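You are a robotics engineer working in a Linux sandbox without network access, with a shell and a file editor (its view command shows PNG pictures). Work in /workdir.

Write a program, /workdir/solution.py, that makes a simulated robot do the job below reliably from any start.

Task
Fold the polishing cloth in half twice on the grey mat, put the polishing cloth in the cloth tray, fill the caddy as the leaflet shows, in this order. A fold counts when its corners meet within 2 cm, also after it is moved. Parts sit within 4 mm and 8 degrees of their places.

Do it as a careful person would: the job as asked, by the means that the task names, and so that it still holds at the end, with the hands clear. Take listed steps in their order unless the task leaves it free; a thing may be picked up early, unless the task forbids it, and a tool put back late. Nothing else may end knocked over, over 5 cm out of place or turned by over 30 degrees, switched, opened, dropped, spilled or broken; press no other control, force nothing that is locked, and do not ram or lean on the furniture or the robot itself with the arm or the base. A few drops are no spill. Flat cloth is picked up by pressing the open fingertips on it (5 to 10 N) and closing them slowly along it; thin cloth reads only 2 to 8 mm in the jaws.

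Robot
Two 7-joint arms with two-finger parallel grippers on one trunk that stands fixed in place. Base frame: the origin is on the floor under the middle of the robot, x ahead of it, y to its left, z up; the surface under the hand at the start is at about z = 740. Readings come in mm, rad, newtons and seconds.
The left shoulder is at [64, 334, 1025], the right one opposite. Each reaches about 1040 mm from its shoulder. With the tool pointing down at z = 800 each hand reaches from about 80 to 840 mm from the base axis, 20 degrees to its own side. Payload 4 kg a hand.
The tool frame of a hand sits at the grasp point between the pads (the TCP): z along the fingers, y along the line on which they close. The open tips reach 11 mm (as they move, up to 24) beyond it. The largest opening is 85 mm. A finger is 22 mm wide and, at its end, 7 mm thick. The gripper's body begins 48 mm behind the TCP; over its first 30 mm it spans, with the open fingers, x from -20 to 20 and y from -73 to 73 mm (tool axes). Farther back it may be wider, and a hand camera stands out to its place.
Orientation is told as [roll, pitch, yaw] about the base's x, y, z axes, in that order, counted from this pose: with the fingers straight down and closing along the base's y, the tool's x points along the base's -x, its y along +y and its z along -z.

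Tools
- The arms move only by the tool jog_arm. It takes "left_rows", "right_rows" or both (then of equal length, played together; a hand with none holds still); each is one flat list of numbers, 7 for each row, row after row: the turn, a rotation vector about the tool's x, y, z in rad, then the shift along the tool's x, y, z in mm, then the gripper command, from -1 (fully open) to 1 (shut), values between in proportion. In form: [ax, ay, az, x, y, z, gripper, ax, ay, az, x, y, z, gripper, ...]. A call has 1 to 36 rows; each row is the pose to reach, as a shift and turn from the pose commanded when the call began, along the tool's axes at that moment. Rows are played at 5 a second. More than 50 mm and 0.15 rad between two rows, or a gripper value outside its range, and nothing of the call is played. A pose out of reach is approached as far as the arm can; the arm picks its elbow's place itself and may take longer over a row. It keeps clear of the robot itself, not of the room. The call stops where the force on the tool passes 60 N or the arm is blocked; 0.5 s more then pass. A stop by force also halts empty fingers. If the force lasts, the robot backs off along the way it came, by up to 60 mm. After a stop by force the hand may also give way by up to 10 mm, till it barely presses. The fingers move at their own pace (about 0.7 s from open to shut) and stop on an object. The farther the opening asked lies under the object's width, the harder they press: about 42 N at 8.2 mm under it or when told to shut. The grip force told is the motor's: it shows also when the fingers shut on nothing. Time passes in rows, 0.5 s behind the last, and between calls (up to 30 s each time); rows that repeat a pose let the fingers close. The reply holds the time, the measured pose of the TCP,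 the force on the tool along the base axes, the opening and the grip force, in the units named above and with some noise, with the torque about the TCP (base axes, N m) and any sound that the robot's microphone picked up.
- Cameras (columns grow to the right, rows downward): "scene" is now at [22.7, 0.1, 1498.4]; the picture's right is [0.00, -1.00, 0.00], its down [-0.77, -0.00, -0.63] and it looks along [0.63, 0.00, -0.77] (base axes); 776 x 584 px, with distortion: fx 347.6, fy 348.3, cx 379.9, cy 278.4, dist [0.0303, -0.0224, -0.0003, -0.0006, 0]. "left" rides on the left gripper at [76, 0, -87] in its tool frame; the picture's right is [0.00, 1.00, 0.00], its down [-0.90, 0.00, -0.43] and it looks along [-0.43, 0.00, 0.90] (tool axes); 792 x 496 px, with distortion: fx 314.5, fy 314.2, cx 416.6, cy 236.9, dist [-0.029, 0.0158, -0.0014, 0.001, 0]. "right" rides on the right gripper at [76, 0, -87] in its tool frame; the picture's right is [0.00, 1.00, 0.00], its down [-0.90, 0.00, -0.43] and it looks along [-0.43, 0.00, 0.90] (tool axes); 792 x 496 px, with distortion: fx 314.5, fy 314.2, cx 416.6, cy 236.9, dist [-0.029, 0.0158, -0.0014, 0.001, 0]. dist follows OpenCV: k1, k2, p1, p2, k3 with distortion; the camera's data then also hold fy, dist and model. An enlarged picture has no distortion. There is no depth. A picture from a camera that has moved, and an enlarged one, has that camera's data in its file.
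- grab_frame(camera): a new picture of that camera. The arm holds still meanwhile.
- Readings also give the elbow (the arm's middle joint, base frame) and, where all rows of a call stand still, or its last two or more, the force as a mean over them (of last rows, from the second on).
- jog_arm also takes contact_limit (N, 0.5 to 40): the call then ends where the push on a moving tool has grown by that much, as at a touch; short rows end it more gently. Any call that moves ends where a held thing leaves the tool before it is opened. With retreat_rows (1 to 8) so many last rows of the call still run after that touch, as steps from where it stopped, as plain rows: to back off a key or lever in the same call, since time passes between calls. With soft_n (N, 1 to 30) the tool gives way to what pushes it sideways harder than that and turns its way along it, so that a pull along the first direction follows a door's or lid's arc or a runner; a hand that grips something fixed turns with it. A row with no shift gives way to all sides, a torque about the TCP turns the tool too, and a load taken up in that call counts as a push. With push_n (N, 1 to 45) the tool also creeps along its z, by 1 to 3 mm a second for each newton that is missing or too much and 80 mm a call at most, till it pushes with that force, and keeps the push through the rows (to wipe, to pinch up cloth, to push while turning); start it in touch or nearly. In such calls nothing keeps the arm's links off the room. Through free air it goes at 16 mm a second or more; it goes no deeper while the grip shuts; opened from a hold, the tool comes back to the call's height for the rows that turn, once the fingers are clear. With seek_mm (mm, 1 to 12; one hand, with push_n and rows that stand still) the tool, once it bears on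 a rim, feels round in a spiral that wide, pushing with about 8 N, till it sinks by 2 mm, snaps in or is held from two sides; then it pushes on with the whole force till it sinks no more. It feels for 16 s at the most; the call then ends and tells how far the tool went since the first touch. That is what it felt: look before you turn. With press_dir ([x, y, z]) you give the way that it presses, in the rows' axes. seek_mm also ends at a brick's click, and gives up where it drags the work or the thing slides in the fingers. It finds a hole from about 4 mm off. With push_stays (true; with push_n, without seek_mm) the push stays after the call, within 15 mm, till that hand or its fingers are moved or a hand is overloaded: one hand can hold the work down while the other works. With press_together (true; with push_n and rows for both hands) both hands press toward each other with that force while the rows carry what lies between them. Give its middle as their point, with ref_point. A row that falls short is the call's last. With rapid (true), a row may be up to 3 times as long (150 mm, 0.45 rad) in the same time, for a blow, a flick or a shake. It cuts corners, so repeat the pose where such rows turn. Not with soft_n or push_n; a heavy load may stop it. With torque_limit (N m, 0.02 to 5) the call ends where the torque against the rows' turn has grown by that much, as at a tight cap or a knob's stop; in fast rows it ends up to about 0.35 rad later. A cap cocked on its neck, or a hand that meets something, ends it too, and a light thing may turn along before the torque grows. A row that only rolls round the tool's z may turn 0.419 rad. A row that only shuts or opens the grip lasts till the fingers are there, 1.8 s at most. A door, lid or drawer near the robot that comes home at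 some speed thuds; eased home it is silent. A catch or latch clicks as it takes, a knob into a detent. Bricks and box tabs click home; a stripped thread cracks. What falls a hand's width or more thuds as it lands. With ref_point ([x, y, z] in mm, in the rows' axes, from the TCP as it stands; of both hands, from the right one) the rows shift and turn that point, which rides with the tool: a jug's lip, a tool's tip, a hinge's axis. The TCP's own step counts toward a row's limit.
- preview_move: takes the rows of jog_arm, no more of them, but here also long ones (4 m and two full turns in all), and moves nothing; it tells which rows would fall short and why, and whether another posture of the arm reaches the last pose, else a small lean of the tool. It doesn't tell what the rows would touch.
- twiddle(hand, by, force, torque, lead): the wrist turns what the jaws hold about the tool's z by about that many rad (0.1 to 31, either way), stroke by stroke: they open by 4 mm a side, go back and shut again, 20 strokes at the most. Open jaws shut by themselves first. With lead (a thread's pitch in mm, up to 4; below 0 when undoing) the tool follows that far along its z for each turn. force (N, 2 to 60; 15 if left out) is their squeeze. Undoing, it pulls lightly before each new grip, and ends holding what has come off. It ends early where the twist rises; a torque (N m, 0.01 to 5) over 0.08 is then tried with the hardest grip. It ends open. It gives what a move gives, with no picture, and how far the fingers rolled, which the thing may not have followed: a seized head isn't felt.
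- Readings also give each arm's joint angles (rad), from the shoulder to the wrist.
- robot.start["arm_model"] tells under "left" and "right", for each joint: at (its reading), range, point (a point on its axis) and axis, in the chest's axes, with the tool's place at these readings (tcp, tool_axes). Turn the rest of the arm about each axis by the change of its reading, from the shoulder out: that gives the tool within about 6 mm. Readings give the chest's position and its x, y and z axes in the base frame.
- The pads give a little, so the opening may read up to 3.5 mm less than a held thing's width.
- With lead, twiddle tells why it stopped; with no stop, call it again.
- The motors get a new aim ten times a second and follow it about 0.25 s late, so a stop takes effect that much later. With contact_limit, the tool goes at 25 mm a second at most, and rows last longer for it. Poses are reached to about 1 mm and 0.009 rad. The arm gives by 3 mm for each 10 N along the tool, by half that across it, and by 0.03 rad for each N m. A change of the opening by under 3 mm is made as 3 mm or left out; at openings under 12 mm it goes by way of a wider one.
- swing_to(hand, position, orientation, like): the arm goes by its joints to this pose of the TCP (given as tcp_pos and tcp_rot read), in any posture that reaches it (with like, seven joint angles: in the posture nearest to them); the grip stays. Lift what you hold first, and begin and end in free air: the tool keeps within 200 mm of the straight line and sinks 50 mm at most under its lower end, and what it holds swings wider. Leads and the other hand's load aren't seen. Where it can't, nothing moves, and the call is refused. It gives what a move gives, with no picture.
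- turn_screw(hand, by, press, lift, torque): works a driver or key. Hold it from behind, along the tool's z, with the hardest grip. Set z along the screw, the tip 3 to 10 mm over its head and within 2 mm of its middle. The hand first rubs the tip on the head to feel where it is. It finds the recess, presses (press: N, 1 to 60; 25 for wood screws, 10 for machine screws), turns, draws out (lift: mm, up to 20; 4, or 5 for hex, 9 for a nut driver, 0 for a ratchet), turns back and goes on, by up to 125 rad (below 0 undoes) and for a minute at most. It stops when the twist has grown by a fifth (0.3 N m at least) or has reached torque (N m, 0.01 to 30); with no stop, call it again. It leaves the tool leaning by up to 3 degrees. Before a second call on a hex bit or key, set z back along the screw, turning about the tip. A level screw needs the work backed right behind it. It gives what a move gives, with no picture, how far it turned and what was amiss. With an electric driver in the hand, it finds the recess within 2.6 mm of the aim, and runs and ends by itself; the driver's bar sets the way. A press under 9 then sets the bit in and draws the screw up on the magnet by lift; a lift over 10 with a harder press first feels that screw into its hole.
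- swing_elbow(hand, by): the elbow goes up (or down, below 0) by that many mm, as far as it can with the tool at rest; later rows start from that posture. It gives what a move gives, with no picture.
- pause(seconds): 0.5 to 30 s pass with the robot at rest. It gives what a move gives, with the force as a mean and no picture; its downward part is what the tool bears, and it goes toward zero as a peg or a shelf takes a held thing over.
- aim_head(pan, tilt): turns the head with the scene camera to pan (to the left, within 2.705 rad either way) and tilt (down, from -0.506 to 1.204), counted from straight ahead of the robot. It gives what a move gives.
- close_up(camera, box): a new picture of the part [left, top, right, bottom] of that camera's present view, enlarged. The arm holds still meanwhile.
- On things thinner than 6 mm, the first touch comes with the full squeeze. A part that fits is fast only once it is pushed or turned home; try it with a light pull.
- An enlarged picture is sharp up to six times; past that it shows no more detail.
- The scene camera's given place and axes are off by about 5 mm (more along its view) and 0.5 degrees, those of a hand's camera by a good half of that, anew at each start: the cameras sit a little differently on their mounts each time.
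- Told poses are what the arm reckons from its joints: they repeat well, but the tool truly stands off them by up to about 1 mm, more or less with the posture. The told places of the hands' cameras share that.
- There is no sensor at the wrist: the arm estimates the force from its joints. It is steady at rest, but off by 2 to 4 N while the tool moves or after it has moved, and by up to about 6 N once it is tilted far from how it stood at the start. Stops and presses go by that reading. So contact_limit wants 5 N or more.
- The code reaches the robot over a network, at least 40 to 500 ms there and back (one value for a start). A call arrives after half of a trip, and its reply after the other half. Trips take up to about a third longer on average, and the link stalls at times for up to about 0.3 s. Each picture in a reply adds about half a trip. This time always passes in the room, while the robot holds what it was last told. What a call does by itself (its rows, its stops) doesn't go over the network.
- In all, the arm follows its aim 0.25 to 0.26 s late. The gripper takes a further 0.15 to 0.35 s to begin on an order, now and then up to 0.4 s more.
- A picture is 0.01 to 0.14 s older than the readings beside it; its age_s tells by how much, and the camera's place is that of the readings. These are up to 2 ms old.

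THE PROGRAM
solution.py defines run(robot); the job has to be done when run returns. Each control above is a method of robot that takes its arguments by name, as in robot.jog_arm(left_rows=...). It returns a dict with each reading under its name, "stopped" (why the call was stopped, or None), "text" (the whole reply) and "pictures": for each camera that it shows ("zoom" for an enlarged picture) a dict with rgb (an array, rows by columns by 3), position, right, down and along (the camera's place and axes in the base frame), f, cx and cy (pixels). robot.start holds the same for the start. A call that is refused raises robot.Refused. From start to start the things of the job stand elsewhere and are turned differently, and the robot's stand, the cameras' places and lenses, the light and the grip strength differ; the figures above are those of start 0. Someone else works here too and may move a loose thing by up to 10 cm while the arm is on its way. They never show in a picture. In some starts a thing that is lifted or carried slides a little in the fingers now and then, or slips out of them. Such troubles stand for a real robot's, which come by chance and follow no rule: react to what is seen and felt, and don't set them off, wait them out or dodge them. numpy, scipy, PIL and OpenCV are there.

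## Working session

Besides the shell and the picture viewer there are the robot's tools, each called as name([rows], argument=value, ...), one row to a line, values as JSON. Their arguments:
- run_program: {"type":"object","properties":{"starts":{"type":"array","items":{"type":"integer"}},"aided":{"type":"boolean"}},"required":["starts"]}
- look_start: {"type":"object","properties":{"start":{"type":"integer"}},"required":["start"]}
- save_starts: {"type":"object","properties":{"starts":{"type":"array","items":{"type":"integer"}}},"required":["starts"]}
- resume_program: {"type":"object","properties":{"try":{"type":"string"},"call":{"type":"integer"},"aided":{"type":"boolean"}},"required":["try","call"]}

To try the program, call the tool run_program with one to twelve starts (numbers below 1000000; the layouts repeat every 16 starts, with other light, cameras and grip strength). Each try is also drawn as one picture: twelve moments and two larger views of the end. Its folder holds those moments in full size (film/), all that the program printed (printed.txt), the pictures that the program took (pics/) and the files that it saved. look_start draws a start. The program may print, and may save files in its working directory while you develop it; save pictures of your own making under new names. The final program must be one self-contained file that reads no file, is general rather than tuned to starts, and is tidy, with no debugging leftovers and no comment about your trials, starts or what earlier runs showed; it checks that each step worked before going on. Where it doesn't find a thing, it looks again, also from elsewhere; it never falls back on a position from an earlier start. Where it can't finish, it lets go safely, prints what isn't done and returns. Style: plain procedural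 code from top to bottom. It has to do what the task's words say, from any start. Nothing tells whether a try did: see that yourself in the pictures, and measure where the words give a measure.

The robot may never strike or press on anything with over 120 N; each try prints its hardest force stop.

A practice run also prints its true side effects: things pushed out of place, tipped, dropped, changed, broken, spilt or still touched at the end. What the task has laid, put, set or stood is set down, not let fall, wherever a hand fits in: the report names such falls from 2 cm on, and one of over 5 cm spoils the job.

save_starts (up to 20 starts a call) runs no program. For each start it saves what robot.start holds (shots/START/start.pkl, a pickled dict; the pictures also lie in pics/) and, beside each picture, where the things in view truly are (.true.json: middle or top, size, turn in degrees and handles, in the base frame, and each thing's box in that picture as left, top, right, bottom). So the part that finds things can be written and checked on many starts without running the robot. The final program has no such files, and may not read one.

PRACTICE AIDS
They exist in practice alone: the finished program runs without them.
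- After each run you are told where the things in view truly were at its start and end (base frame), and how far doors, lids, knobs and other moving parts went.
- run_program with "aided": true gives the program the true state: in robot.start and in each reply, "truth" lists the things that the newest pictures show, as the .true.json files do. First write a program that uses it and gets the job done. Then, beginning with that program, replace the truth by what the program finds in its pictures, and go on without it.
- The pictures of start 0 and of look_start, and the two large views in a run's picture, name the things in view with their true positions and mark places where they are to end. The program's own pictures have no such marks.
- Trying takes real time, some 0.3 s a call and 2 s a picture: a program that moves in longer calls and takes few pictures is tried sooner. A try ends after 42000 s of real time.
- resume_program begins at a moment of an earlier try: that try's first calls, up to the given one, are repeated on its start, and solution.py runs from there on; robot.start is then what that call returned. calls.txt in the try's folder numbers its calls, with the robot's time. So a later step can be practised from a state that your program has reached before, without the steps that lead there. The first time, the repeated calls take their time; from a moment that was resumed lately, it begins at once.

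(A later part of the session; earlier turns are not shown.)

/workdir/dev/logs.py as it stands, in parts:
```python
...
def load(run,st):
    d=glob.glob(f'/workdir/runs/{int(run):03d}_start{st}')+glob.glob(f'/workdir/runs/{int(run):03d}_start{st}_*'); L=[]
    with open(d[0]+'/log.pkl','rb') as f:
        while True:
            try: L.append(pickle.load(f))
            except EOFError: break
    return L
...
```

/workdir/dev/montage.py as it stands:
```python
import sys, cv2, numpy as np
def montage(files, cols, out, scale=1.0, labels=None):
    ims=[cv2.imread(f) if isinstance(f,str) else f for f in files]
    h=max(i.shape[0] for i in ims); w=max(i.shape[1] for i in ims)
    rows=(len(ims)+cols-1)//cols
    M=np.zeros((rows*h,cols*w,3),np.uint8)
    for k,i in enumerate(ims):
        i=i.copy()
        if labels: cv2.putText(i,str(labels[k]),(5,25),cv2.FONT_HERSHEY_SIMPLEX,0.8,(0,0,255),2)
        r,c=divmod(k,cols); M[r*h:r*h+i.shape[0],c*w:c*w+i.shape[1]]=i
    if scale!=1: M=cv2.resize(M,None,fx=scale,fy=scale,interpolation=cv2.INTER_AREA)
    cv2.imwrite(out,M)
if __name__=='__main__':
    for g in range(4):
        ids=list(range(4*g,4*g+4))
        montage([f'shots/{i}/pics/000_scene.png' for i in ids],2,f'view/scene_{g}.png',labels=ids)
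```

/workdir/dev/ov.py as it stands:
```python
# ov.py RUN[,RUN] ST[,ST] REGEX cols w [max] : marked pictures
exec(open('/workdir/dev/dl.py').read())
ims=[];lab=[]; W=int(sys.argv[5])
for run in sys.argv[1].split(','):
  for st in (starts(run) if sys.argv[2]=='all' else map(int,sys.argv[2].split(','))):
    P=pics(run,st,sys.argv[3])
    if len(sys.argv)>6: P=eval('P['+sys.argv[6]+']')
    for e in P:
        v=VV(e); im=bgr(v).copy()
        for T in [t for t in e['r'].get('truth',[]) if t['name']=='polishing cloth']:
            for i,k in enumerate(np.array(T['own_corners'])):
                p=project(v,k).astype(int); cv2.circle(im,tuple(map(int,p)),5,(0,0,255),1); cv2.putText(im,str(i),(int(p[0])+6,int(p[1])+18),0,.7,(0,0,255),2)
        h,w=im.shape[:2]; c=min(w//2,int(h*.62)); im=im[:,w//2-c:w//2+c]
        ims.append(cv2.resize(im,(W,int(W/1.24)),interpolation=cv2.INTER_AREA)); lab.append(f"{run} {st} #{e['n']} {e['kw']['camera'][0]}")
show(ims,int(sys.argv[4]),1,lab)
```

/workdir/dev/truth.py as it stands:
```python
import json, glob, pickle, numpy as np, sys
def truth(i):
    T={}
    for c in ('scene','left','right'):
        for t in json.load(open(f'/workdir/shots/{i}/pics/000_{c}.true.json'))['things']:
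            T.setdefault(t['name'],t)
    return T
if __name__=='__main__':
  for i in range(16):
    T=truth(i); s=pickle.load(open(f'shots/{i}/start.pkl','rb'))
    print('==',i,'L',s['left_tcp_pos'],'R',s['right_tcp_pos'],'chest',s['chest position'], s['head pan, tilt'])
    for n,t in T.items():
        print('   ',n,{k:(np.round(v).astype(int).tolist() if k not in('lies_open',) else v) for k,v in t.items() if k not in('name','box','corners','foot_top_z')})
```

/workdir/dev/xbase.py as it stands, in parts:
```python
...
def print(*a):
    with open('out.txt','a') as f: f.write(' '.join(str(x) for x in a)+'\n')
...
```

View /workdir/view/a.png

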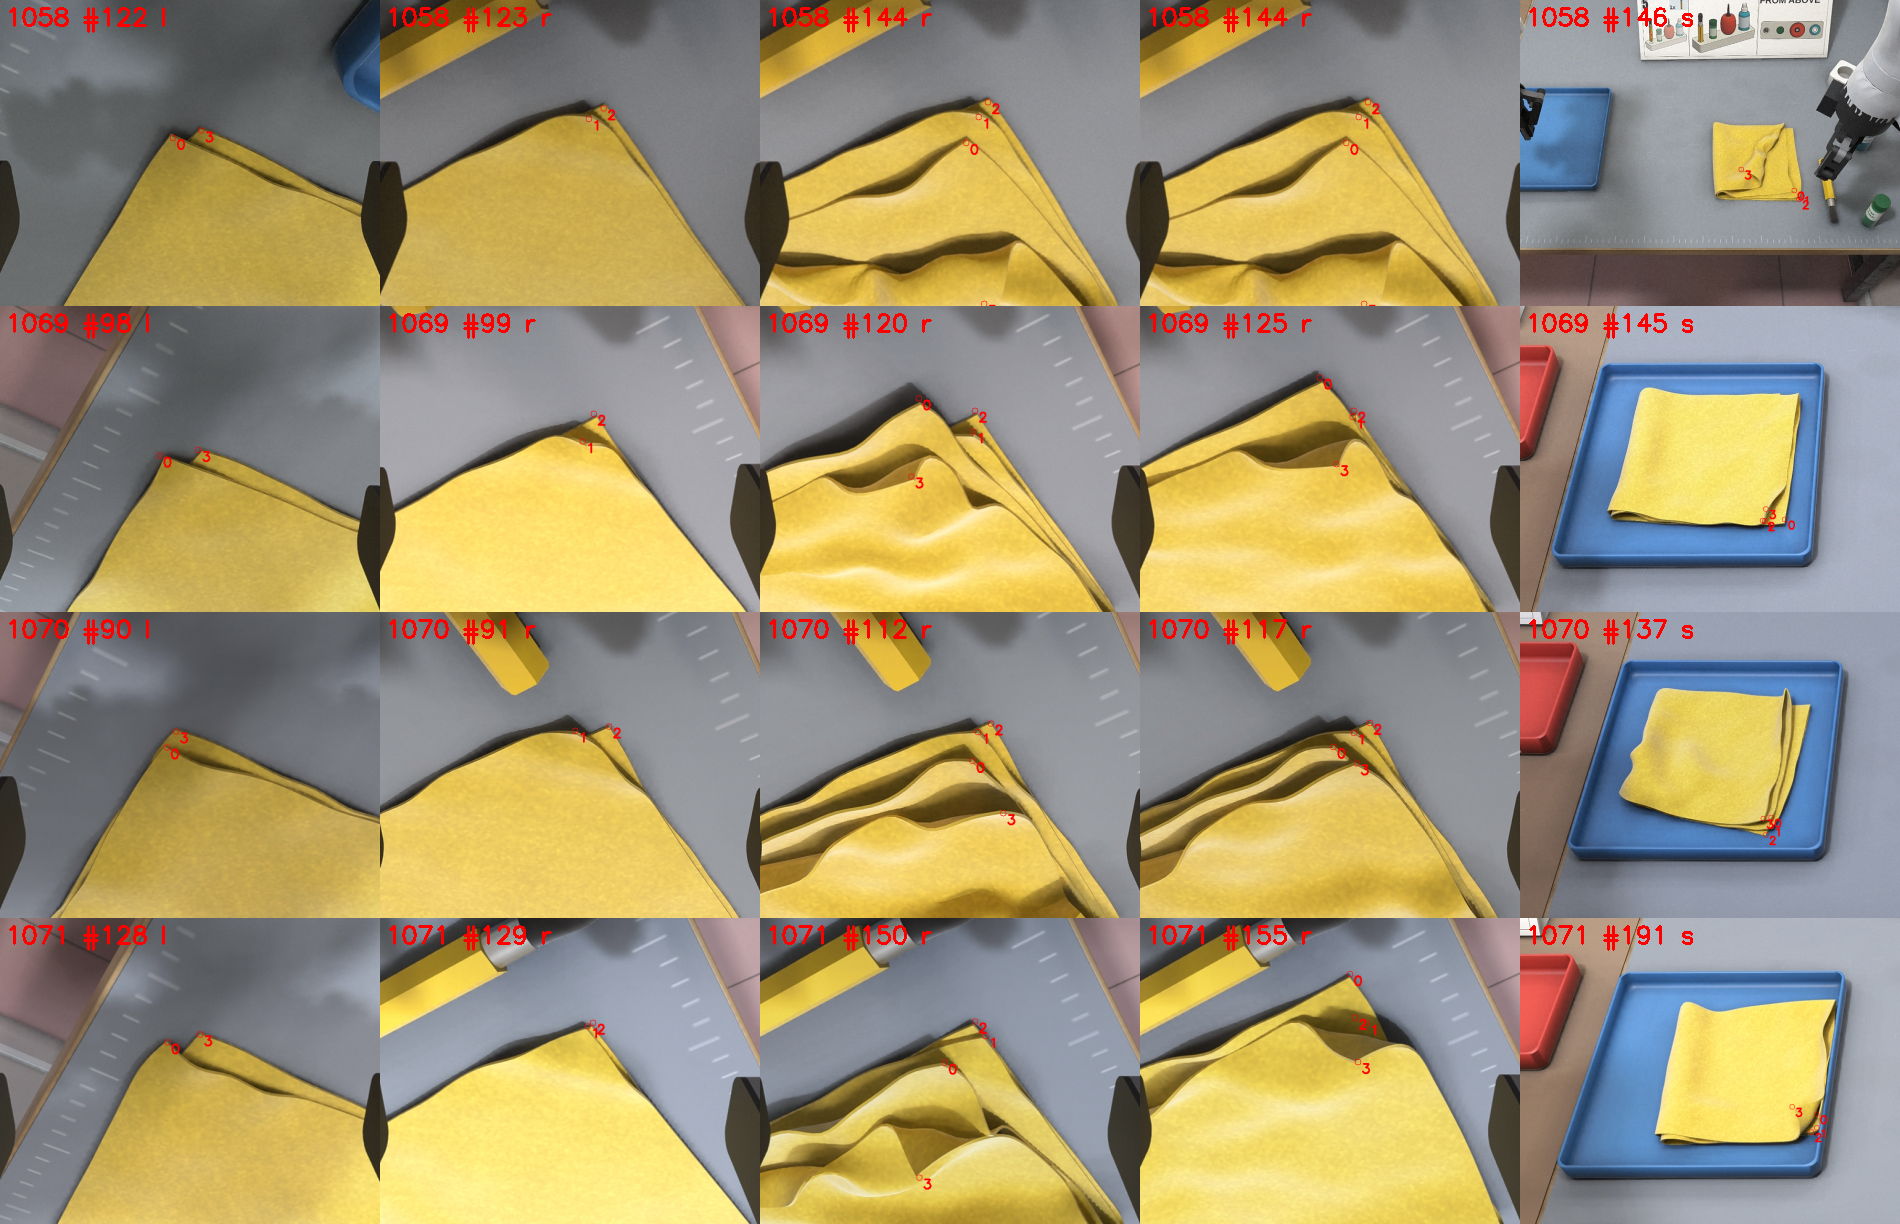

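```bash
cd /workdir; for d in runs/019*; do echo $d $(grep -E '^(V|W 2|W 3|K fold2|K pat12)' $d/out.txt | cut -c1-80); done; for s in 1062 1065; do echo == $s; grep -E '^(taut|tip|edge|W|truth|K|FAILED)' runs/026_start$s/out.txt | cut -c1-110 | head -40; done; tail -12 runs/026_start1065/out.txt | cut -c1-250
```

```text
runs/019_start1003 V 34 0.20 44 1 W 2 3.50 W 2 8.40 K fold2 [[-0,-158,22],[-9,-146,6],[-1,-158,1],[120,-32,17]] 34.00 175
runs/019_start1008 V 34 0.36 44 0 W 2 2.90 W 2 2.30 K fold2 [[24,-173,1],[-2,-146,12],[-2,-158,1],[125,-15,14]] 30.00 192
runs/019_start1028
runs/019_start1050 V 24 0.36 52 0 W 2 10.10 W 2 4.30 K fold2 [[46,-140,27],[5,-142,14],[-4,-144,1],[152,5,6]] 33.00 216
runs/019_start867 V 34 0.20 52 0
runs/019_start888 V 34 0.36 52 1 W 2 3.20 W 2 3.50 K fold2 [[2,-141,25],[44,-134,1],[1,-148,1],[13,-179,16]] 30.00 57 K pat12 [[1,-151,19],[44,-134,1],[1,-148,1],[11,-178,15]] 29.00 57 W 3 10.70
runs/019_start909
runs/019_start914 V 24 0.36 44 0 W 2 9.20 W 2 2.90 K fold2 [[-2,-152,22],[-17,-137,10],[-2,-159,1],[122,-1,8]] 35.00 201
runs/019_start935 V 34 0.20 44 0 W 2 10.80 W 2 2.90 K fold2 [[7,-169,14],[-15,-136,6],[1,-156,1],[113,-32,20]] 39.00 173
runs/019_start956 V 34 0.36 44 1 W 2 2.70 W 2 0.70 W 2 0.30 W 2 2.00 K fold2 [[83,-157,24],[14,-152,1],[25,-117,1],[42,-126,42]] 53.00 74 K pat12 [[82,-165,1],[16,-149,1],[22,-117,1],[41,-153,22]] 41.00 77 W 3 6.50
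runs/019_start961 V 24 0.20 44 0 W 2 6.00 W 2 2.80 K fold2 [[16,-134,19],[-16,-147,4],[2,-166,1],[94,-29,27]] 31.00 167
runs/019_start982 V 24 0.36 44 1 W 2 4.10 W 2 3.10 K fold2 [[26,-168,1],[3,-122,3],[10,-150,2],[118,-47,19]] 35.00 153
== 1062
truth [[222,7,4],[194,-74,1],[28,-55,1],[116,78,2]]
W 1 2.90
W 1 6.40
taut 104.23 122.91 [-1.4, -0.7, -0.3] [-1.1, 1.4, 0.5]
truth [[30,6,4],[23,3,5],[242,-13,34],[279,126,31]]
edge [87,140,0] [22,3,0] [4,7,82]
tip right [22,2,0] [0.96,0.29,0] 7.11
W 1 1.90
taut 200.92 286.31 [-2.1, -1.9, -0.5] [-2.1, 2.6, 0.1]
truth [[263,-143,63],[263,-137,54],[270,-32,7],[236,150,1]]
edge [232,151,0] [175,-81,0] [14,2,38]
tip right [175,-82,0] [0.95,0.32,0] 2.32
W 1 3.50
taut 223.97 263.98 [-1.5, -1.8, -0.6] [-1.3, 1.8, 0.3]
truth [[317,-122,13],[267,-171,16],[258,-48,19],[243,145,1]]
edge [241,147,0] [240,-158,0] [14,25,5]
tip right [226,-139,0] [0.97,0.24,0] 13.59
W 1 1.90
taut 264.22 352.80 [-1.4, -2.8, 0.7] [-0.8, 1.5, 0.4]
truth [[25,-31,2],[191,-179,73],[187,48,1],[190,214,28]]
edge [225,217,0] [23,-29,0] [76,8,2]
tip left [23,-32,0] [0.98,0.21,0] 7.68
W 1 1.60
taut 204.56 248.49 [-1.5, -1.6, -0.1] [-2.0, 0.6, 0.6]
truth [[262,125,59],[263,-135,61],[15,-137,6],[-13,108,1]]
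edge [-17,107,0] [24,-159,0] [7,3,23]
tip right [-17,90,0] [0.96,-0.29,0] 12.54
W 1 3.20
FAILED fold_all the cloth won't lie flat
K lost [[219,137,14],[230,-90,8],[15,-137,6],[7,95,1]] 20.00
== 1065
FAILED fold_all the hand met something on its way to the caddy
K lost [[146,87,7],[123,3,1],[-29,14,1],[37,152,5]] 63.00
#47 [91 261] close find_tray_again<make_room<fold_all scene
tray [516,300,0] 0.96
#48 [96 269] swing swing<travel<shift_caddy<make_room |r [521.0,-286.2,969.8] F[0,0,0] w40.0 e[236,-317,1407] j0.88 
go [521,-322,877] 33.90 13 [array([ 521. , -286.2,  969.8]), array([ 520.97281369, -321.69940928,  877.25498545])]
#49 [98 272] jog_a go<travel<shift_caddy |r [520.7,-321.8,877.3] F[1,0,0] w85.1 e[276,-327,1386] j0.81 
#50 [98 273] close shift_caddy<make_room<fold_all right
caddy [509,-290,2] 0.86
#51 [103 281] jog_a shift_caddy<make_room<fold_all |r [521.8,-322.2,789.0] F[1,1,1] w85.1 e[330,-325,1348] j0.74 stopped in row 3 (right hand): the force on the tool changed by as much as was asked; the commanded pose now lies on the row's line,as fa
FAILED fold_all the hand met something on its way to the caddy
#52 [105 285] jog_a free_hands<succeeds<attempt |r [520.8,-322.0,879.4] F[0,1,-1] w85.1 e[275,-325,1387] j0.81 
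#53 [105 286] close snap<experiment scene
K lost [[146,87,7],[123,3,1],[-29,14,1],[37,152,5]] 63.00
```

```bash
cd /workdir; sed -n '/^def shift_part/,$p' src/f_parts.py; python3 - <<'E'
exec(open('/workdir/dev/dl.py').read())
np.set_printoptions(precision=1,suppress=True,linewidth=200)
e=load('026',1065)[50]; print(e['kw'].keys(), e['kw'].get('contact_limit'), np.reshape(e['kw']['right_rows'],(-1,7))[:,3:]); print(e['r']['text'][:500])
L=load('019',867)
for e in L:
    if e['r'].get('stopped') and 'hang' not in e['who']: print(e['n'],e['who'],e['kw'].get('contact_limit'),np.reshape(e['kw']['left_rows'],(-1,7))[:,3:], e['r']['left_tcp_pos'],e['r']['stopped'])
E
```

```text
def shift_part(name, foot, axis):
    """Move a part to another place on the mat."""
    lean, flip, depth = take(name, axis, foot)
    poses = grip_poses(name, foot, axis, lean, flip, depth)
    set_down(name, *best_pose(poses, PARTS[name]["width"] + 14, obstacles(), state["aim"]["right"][1], 70)[1:])
    state["parts"][name] = foot, axis


def fill_hole(name):
    """Put a part into its hole. One that lies badly for that is first turned in the open."""
    survey()
    if name in state["seated"]:
        return
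    need(name in state["parts"], f"the {name} is not to be seen")
    merit = plan_grip(name, Z, hole(name))[0]
    if state["parts"][name][1][2] < 0.9 and merit < 8:
        others = obstacles(name)
        spots = free_spots(name, lambda p: p[1] > state["wall"] + 300 and p[0] > state["front"] + 110 and p[1] < state["tray"][1] - 230)
        goals = [lying(name, *p[:2], np.pi * 0.85) for p in spots]
        better, goal = best_goal(name, [goal for goal in goals if distance(part_spheres(name, *goal), others) > 60][:4])
        if better > merit:
            shift_part(name, *goal)
    insert(name, take(name, Z, hole(name)))


def shift_caddy(shifts):
    """Carry the empty caddy by the first of these shifts whose way is clear. Returns whether there was one."""
    (middle, angle), others = state["caddy"], obstacles("caddy")
    for shift in shifts:
        way = np.vstack([caddy_spheres(middle + k * shift, angle) for k in (0.5, 1)])
        if distance(way, others) > 4 and way[:, 1].min() > state["wall"] + 25:
            break
    else:
        return False
    poses = [tips_at(middle + along * heading(angle) - 20 * Z, pointed(upright(end * heading(angle)), heading(angle), lean), CADDY[1])[:2]
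             for along in (-10, 15, -35) for end in (1, -1) for lean in (0, 0.3, -0.3)]
    p, R = max(poses, key=lambda at: sum(best_pose([(at[0] + way, at[1])], OPEN, others, upright(X), 100)[0] for way in (0, shift)))
    travel("right", p + 110 * Z, R, OPEN)
    place = find_caddy(look("right", middle, 130))
    if place is None or norm(place[0] - middle) > 4:
        return True
    need(move({"right": (p,)}, hold=1, contact_limit=9), "the hand met something on its way to the caddy")
    move({"right": (None, None, CADDY[1] - 8)}, hold=5)
    need(width("right") > CADDY[1] - 5, "the jaws missed the caddy")
    carried = move({"right": [(p + 4 * Z,), (p + shift + 4 * Z,), (p + shift,)]}, step=8, hold=1, contact_limit=15)
    move({"right": (level(pose("right")[0], p[2]),)}, step=4)
    shift = level(pose("right")[0] - p)
    state["caddy"], state["caddy shift"] = (middle + shift, place[1]), state["caddy shift"] + shift
    move({"right": (None, None, OPEN)}, hold=3)
    need(move({"right": (pose("right")[0] + 90 * Z,)}, step=20) and carried, "the caddy met something on its way")
    return True
dict_keys(['right_rows', 'contact_limit']) 9 [[ -0.   -0.   36.7  -1. ]
 [ -0.   -0.   73.3  -1. ]
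 [ -0.   -0.  110.   -1. ]
 [ -0.   -0.  110.   -1. ]]
clock: 103.2
left_tcp_pos: [300.3, 420.0, 1000.6]
left_tcp_rot: [-0.002, 0.002, 3.14]
left_wrist_force: [0.1, 0.1, 0.4]
left_ft_torque: [-0.33, 0.16, 0.09]
left_gripper_width: 85.1
left_finger_force: 0.0
left_joint angles: [-0.34, -0.068, 0.021, 2.08, 0.003, 1.127, 0.361]
left_elbow: [32.2, 326.0, 1445.0]
right_tcp_pos: [521.8, -322.2, 789.0]
right_tcp_rot: [-0.002, 0.0, 1.92]
right_wrist_force: [0.9, 1.0, 1.2]
right_ft_torque: [-0.21, -0.11, 0.02]
right_gripper_width: 85.1
right_finger_force: 0Traceback (most recent call last):
  File "<stdin>", line 6, in <module>
KeyError: 'left_rows'
```

```bash
cd /workdir; python3 dev/ov.py 026 1062 'lay_out|take_near' 6 320; cp view/a.png view/b.png; python3 dev/ov.py 026 1065 'shift_caddy' 1 500; python3 -c "
import cv2,numpy as np
a=cv2.imread('/workdir/view/b.png'); b=cv2.imread('/workdir/view/a.png'); c=np.zeros((b.shape[0],a.shape[1],3),np.uint8); c[:,:b.shape[1]]=b; cv2.imwrite('/workdir/view/a.png',np.vstack([a,c]))"
```

```text
(no output)
```

View /workdir/view/a.png

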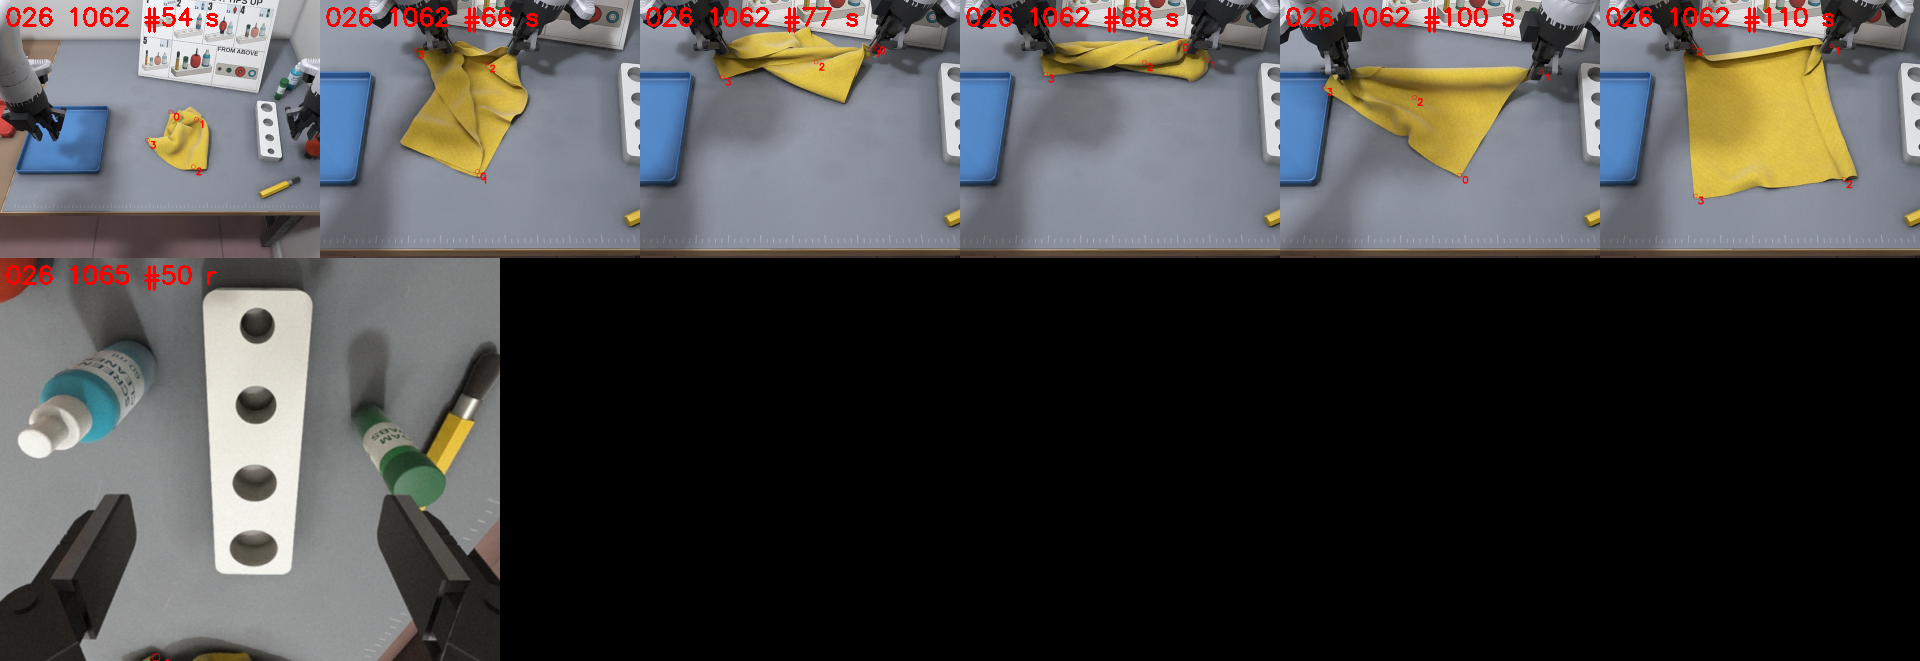

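```bash
cd /workdir
sed -n '1,/^def shift_part/p' src/f_parts.py
```

```text
# ---------------------------------------------------------------- the parts and the caddy

def is_seated(view, name):
    """Whether the view shows the part upright in its hole."""
    shape = [(shade, [(max(h, HOLE_DEPTH), r) for h, r in profile]) for shade, profile in PARTS[name]["shape"]]
    foot = hole(name)
    pixels = project(view, part_spheres(name, foot, Z)[:, :3])
    if pixels.min() < 0 or np.any(pixels >= view["rgb"].shape[1::-1]):
        return False
    margin = 32 * view["f"] / norm(foot - view["place"])
    score = matcher(view, PARTS[name]["colour"], [(shade, rings(profile)) for shade, profile in shape], pixels, margin)
    shift, quality = best_fit(lambda q: score(foot + level(q), np.eye(3)), (0, 0), (2, 2))
    note('seated', name, shift, quality) #dbg
    return quality > 0.5 and norm(shift) < 7


def look_down(p, radius=300):
    """A view of a place from the right hand, as nearly from above as the arm manages."""
    travel("right", vec(min(p[0], 640), max(p[1], state["wall"] + 150), 1020), upright(X), state["gap"]["right"])
    return look("right", level(p, TABLE), radius)


def survey():
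    """Find the caddy and the parts with the head, and from above where that fails or a part seems to have fallen."""
    for hand in HANDS:
        park(hand)
    missing = ["caddy", *PARTS]
    for spot in ("head", "caddy", (100, 200), (330, 200), (200, 480)):
        if spot == "head":
            view = look("scene", vec(state["front"] + 200, state["wall"] + 310, TABLE), 330)
        elif spot != "caddy" or "caddy" in state:
            view = look_down(state["caddy"][0] - 30 * X if spot == "caddy" else vec(state["front"], state["wall"]) + spot)
        if "caddy" in missing and (place := find_caddy(view)):
            state["caddy"] = place
            missing.remove("caddy")
        for name in [] if "caddy" in missing else list(missing):
            if is_seated(view, name):
                state["seated"].add(name)
                state["parts"].pop(name, None)
                missing.remove(name)
            elif (place := find_part(view, name)) and (name not in state["seated"] or norm(level(place[0] - hole(name))) > 15):
                state["seated"].discard(name)
                state["parts"][name] = place
                missing.remove(name)
        if not missing:
            break
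    note('survey', missing, *state.get('caddy', ()), sorted(n[:3] for n in state['seated']), *[x for p in state['parts'].values() for x in p]) #dbg
    need("caddy" not in missing, "the caddy is not to be seen")
    for name, (foot, axis) in list(state["parts"].items()):
        if name in missing:
            del state["parts"][name]
        elif axis[2] < 0.9 and name != "lens brush":
            state["parts"][name] = find_part(look_down(foot + 45 * axis, 110), name) or (foot, axis)


def grip_poses(name, foot, axis, lean, flip, depth=0.0):
    """Poses that hold the part with the tool leaning off its axis; the jaws close level."""
    if axis[2] > 0.9:
        sides = [heading(angle) for angle in np.arange(24) * np.pi / 12]
    else:
        sides = [unit(np.cross(axis, np.cross(axis, Z)))]
    point = foot + PARTS[name]["grip"] * axis
    for side in sides:
        z = np.sin(lean) * side - np.cos(lean) * axis
        x = flip * (np.cos(lean) * side + np.sin(lean) * axis)
        yield point - depth * z, np.column_stack([x, np.cross(z, x), z])


def best_pose(poses, gap, others, near, rise):
    """The pose with most room round it and above it, and its merit."""
    def merit(p, R):
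        room = min(clearance("right", p, R, gap, others), 18)
        if room > -20:
            room = min(room, clearance("right", p + rise * Z, R, gap, others), elbow_room("right", p + 170 * Z, R) + 10)
        return room + 10 * min(posture("right", p, R)[2], 0.45) - 1.5 * norm(turn_between(near, R))
    return max(((merit(p, R), p, R) for p, R in poses), key=lambda option: option[0])


def plan_grip(name, goal_axis, goal_foot):
    """The best way to take the part and bring it to its goal: merit, lean, flip, depth and the pose to take it."""
    part, (foot, axis) = PARTS[name], state["parts"][name]
    others, gap = obstacles(name), part["width"] + 20
    tall = part["shape"][-1][1][-1][0] - part["grip"] > 45
    if axis[2] > 0.9:
        leans = (0.55, 0.75) if tall else (0, 0.3, 0.55, 0.75)
    else:
        leans = (0.8, 1.0, 1.2) if goal_axis[2] > 0.9 else (np.pi / 2, 1.25, 1.9)
    plans = []
    for lean, flip in [(lean, flip) for lean in leans for flip in ((1, -1) if lean else (1,))]:
        if axis[2] > 0.9:
            depths = (0, 12) if lean and foot[1] < state["wall"] + 40 else (0,)
        else:
            p, R = next(grip_poses(name, foot, axis, lean, flip))
            lowest = p[2] + tip_length(part["width"]) * R[2, 2] - 9 * abs(R[2, 0])
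            depths = (max(TABLE + 2 - lowest, 0) / -R[2, 2],)
        for depth in depths:
            taking, p, R = best_pose(grip_poses(name, foot, axis, lean, flip, depth), gap, others, upright(X), 100)
            placing = best_pose(grip_poses(name, goal_foot, goal_axis, lean, flip, depth), gap - 6, others, R, 70)[0]
            merit = min(taking, placing) + 0.2 * max(taking, placing) - 5 * lean + flip - 6 * state["tried"].count((name, lean, flip))
            plans.append((merit, lean, flip, depth, p, R))
    return max(plans, key=lambda plan: plan[0])


def holds(name):
    return width("right") > PARTS[name]["squeeze"] + 2


def take(name, goal_axis, goal_foot):
    """Pick a part up, after a close look at it. Returns the lean, flip and depth of the grip."""
    part = PARTS[name]
    gap = part["width"] + 20
    for _ in range(4):
        merit, lean, flip, depth, p, R = plan_grip(name, goal_axis, goal_foot)
        note('plan', name, merit, lean, flip, depth, p, R[:, 2], R[:, 0]) #dbg
        need(merit > -10, f"the {name} can't be reached")
        travel("right", p + 100 * Z, R, gap)
        old_foot, old_axis = state["parts"][name]
        old_point = old_foot + part["grip"] * old_axis
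        places = (find_part(look(camera, old_foot + 55 * old_axis, 95), name) for camera in ("right", "scene"))
        place = next(filter(None, places), None)
        state["tried"] += [(name, lean, flip)] * (place is None)
        need(place is not None, f"the {name} is not where it was")
        foot, axis = state["parts"][name] = place
        point = foot + part["grip"] * axis
        if norm(point - old_point) < 14 and axis @ old_axis > 0.98:
            break
    else:
        raise Failed(f"the {name} won't stay put")
    R = spin(Z, 0 if axis[2] > 0.9 else bearing(axis) - bearing(old_axis)) @ R
    p = point - depth * R[:, 2]
    state["tried"].append((name, lean, flip))
    need(move({"right": [(p + 95 * Z, R)]}, hold=1), "the hand was stopped")
    state["aim"]["right"] = pose("right")
    need(move({"right": (p,)}, hold=1, contact_limit=9), f"the hand met something on its way to the {name}")
    move({"right": (None, None, part["squeeze"])}, hold=5)
    note('took', name, foot, axis, width('right'), state['now']['right_finger_force']) #dbg
    need(holds(name), f"the jaws missed the {name}")
    state["tried"].pop()
    p, R = pose("right")
    state["held"] = name, R.T @ (foot - p) + Y * (R[:, 1] @ (p - point)), unit(R.T @ axis * vec(1, 0, 1))
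    state["load"] = part_spheres(*state["held"])
    del state["parts"][name]
    need(move({"right": (p + 22 * Z,)}, step=15), f"the {name} slipped")
    return lean, flip, depth


def check_grip(views):
    """See whether the held part has slid in the jaws."""
    name, foot, axis = state["held"]
    p, R = pose("right")
    grip, across = PARTS[name]["grip"], np.cross(Y, axis)
    scores = []
    for view in views:
        pixels = project(view, part_spheres(name, p + R @ foot, R @ axis)[:, :3])
        pixels = np.clip(pixels, 0, np.array(view["rgb"].shape[1::-1]) - 1)
        area = 0.4 * PARTS[name]["width"] * grip * (view["f"] / norm(p - view["place"])) ** 2
        scores.append(part_matcher(view, name, pixels, 0.9 * view["f"] / norm(p - view["place"]), floor=area))

    def shifted(q):
        turned = spin(Y, q[2]) @ axis
        return foot + grip * (axis - turned) + q[0] * across + q[1] * axis, turned

    def likely(q):
        new_foot, new_axis = shifted(q)
        return sum(score(p + R @ new_foot, R @ new_axis) for score in scores) - 0.02 * np.sum(np.log1p((q / vec(2, 4, 0.05)) ** 2))

    q, quality = max((best_fit(likely, np.zeros(3), size * vec(1, 1, 0.02)) for size in (4, -8)), key=lambda fit: fit[1])
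    note('grip', name, q[:2], np.degrees(q[2]), quality, likely(np.zeros(3))) #dbg
    if quality > max(likely(np.zeros(3)) + 0.28, 0.5):
        state["held"] = name, *shifted(q)
        state["load"] = part_spheres(*state["held"])


def holding_pose(R, goal_foot):
    """The pose near R that has the held part upright with its foot at the goal."""
    _, foot, axis = state["held"]
    tipped = np.cross(R @ axis, Z)
    R = spin(tipped, np.arcsin(norm(tipped))) @ R
    return goal_foot - R @ foot, R


def let_go():
    """Open the jaws and draw the hand up."""
    name, state["held"] = state["held"][0], None
    move({"right": (None, None, min(width("right") + 15, OPEN))}, hold=3)
    p, R = state["aim"]["right"]
    rise = next(z for z in (100, 85, 70, 55, 0) if z == 0 or posture("right", p + z * Z, R)[2] > 0.05)
    need(move({"right": (p + rise * Z,)}, step=20, hold=1), f"the hand was stopped as it left the {name}")


def bring_over_hole(name, grip):
    """Carry the held part over its hole, and make sure that the caddy is still there. Returns the tool's rotation."""
    def unmoved(place):
        return norm(place[0] - state["caddy"][0]) + 80 * abs(wrap(place[1] - state["caddy"][1])) < 4

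    sure = False
    for _ in range(4):
        poses = grip_poses(name, hole(name), Z, *grip)
        R = best_pose(poses, PARTS[name]["width"] + 14, obstacles(), state["aim"]["right"][1], 70)[2]
        travel("right", *holding_pose(R, hole(name) + (HOLE_DEPTH + 20) * Z), state["gap"]["right"], name)
        views = [look(camera, hole(name) + 50 * Z, reach) for camera, reach in (("scene", 170), ("right", 110))]
        check_grip(views)
        fits = (fit_caddy(view, *state["caddy"]) for view in views)
        if sure or any(quality > 0.22 and unmoved(place) for place, quality in fits):
            return R
        park("right", name)
        place = find_caddy(look("scene", state["caddy"][0], 260))
        need(place is not None, "the caddy is not to be seen")
        sure, state["caddy"] = unmoved(place), place
    raise Failed("the caddy won't stay put")


def insert(name, grip):
    """Feel for the hole with light touches, the likeliest places first, and push the held part home."""
    home, R = holding_pose(bring_over_hole(name, grip), hole(name))
    steps = np.arange(-8, 8.1, 0.2)
    spots = grid(steps, steps, 0).reshape(-1, 3)
    odds = (4 + np.sum(spots ** 2, axis=1) / 2.5 + (spots @ R[:, 1]) ** 2 / 2) ** -2.0
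    rim = home[2] + HOLE_DEPTH
    hover = rim + 8
    for _ in range(45):
        spot = spots[odds.argmax()]
        need(move({"right": (level(home + spot, hover), R)}, step=6, hold=1) and holds(name), f"the {name} slipped")
        state["aim"]["right"] = pose("right")
        move({"right": [(level(home + spot, hover), R), (home + spot - 7 * Z,)]}, step=2, contact_limit=6)
        p = pose("right")[0]
        note('down', name, spot, p - home, width('right')) #dbg
        if home[2] + 3 < p[2] < rim - 5:
            move({"right": (None,)}, hold=5, push_n=14, press_dir=[float(v) for v in -R[2]])
        if pose("right")[0][2] < rim - 14:
            let_go()
            state["seated"].add(name)
            return
        hover = max(p[2], rim - 2) + 4
        for tried, share in ((level(p - home), 0.9), (spot, 0.3)):
            odds *= 1 - share * np.exp(-(np.linalg.norm(spots - tried, axis=1) / 1.1) ** 4)
    raise Failed(f"the {name} won't go into its hole")


def free_spots(name, allowed):
    """Places on the mat where the part could be set down with room round it, the nearest first."""
    others = obstacles(name)
    here = state["parts"][name][0] if name in state["parts"] else pose("right")[0]
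    spots = grid(state["front"] + np.arange(45, 460, 20), state["wall"] + np.arange(55, 640, 20), TABLE).reshape(-1, 3)
    spots = [p for p in spots if on_mat(p, 40) and allowed(p)]
    room = [distance(np.array([[*p + z * Z, PARTS[name]["width"] / 2] for z in (14, 60)]), others) for p in spots]
    costs = [norm(level(p - here)) + 6 * max(60 - r, 0) + max(norm(level(p - SHOULDER["right"])) - 620, 0) * 3
             + 3 * max(state["wall"] + 110 - p[1], 0) for p, r in zip(spots, room)]
    return [spots[k] for k in np.argsort(costs) if room[k] > 15]


def set_down(name, p, R):
    """Lower the held thing onto the mat at this pose and leave it."""
    travel("right", p + 22 * Z, R, state["gap"]["right"], name)
    move({"right": (p - 12 * Z,)}, step=5, contact_limit=5)
    need(pose("right")[0][2] < p[2] + 17, f"the {name} met something as it was lowered")
    move({"right": (pose("right")[0],)})
    let_go()


def best_goal(name, goals):
    """The merit of moving the part to the first of these places (foot, axis) that the hand can manage well, and that place."""
    return max(((min(plan_grip(name, axis, foot)[0], 8), (foot, axis)) for foot, axis in goals), key=lambda option: option[0], default=(-99, None))


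def shift_part(name, foot, axis):
```

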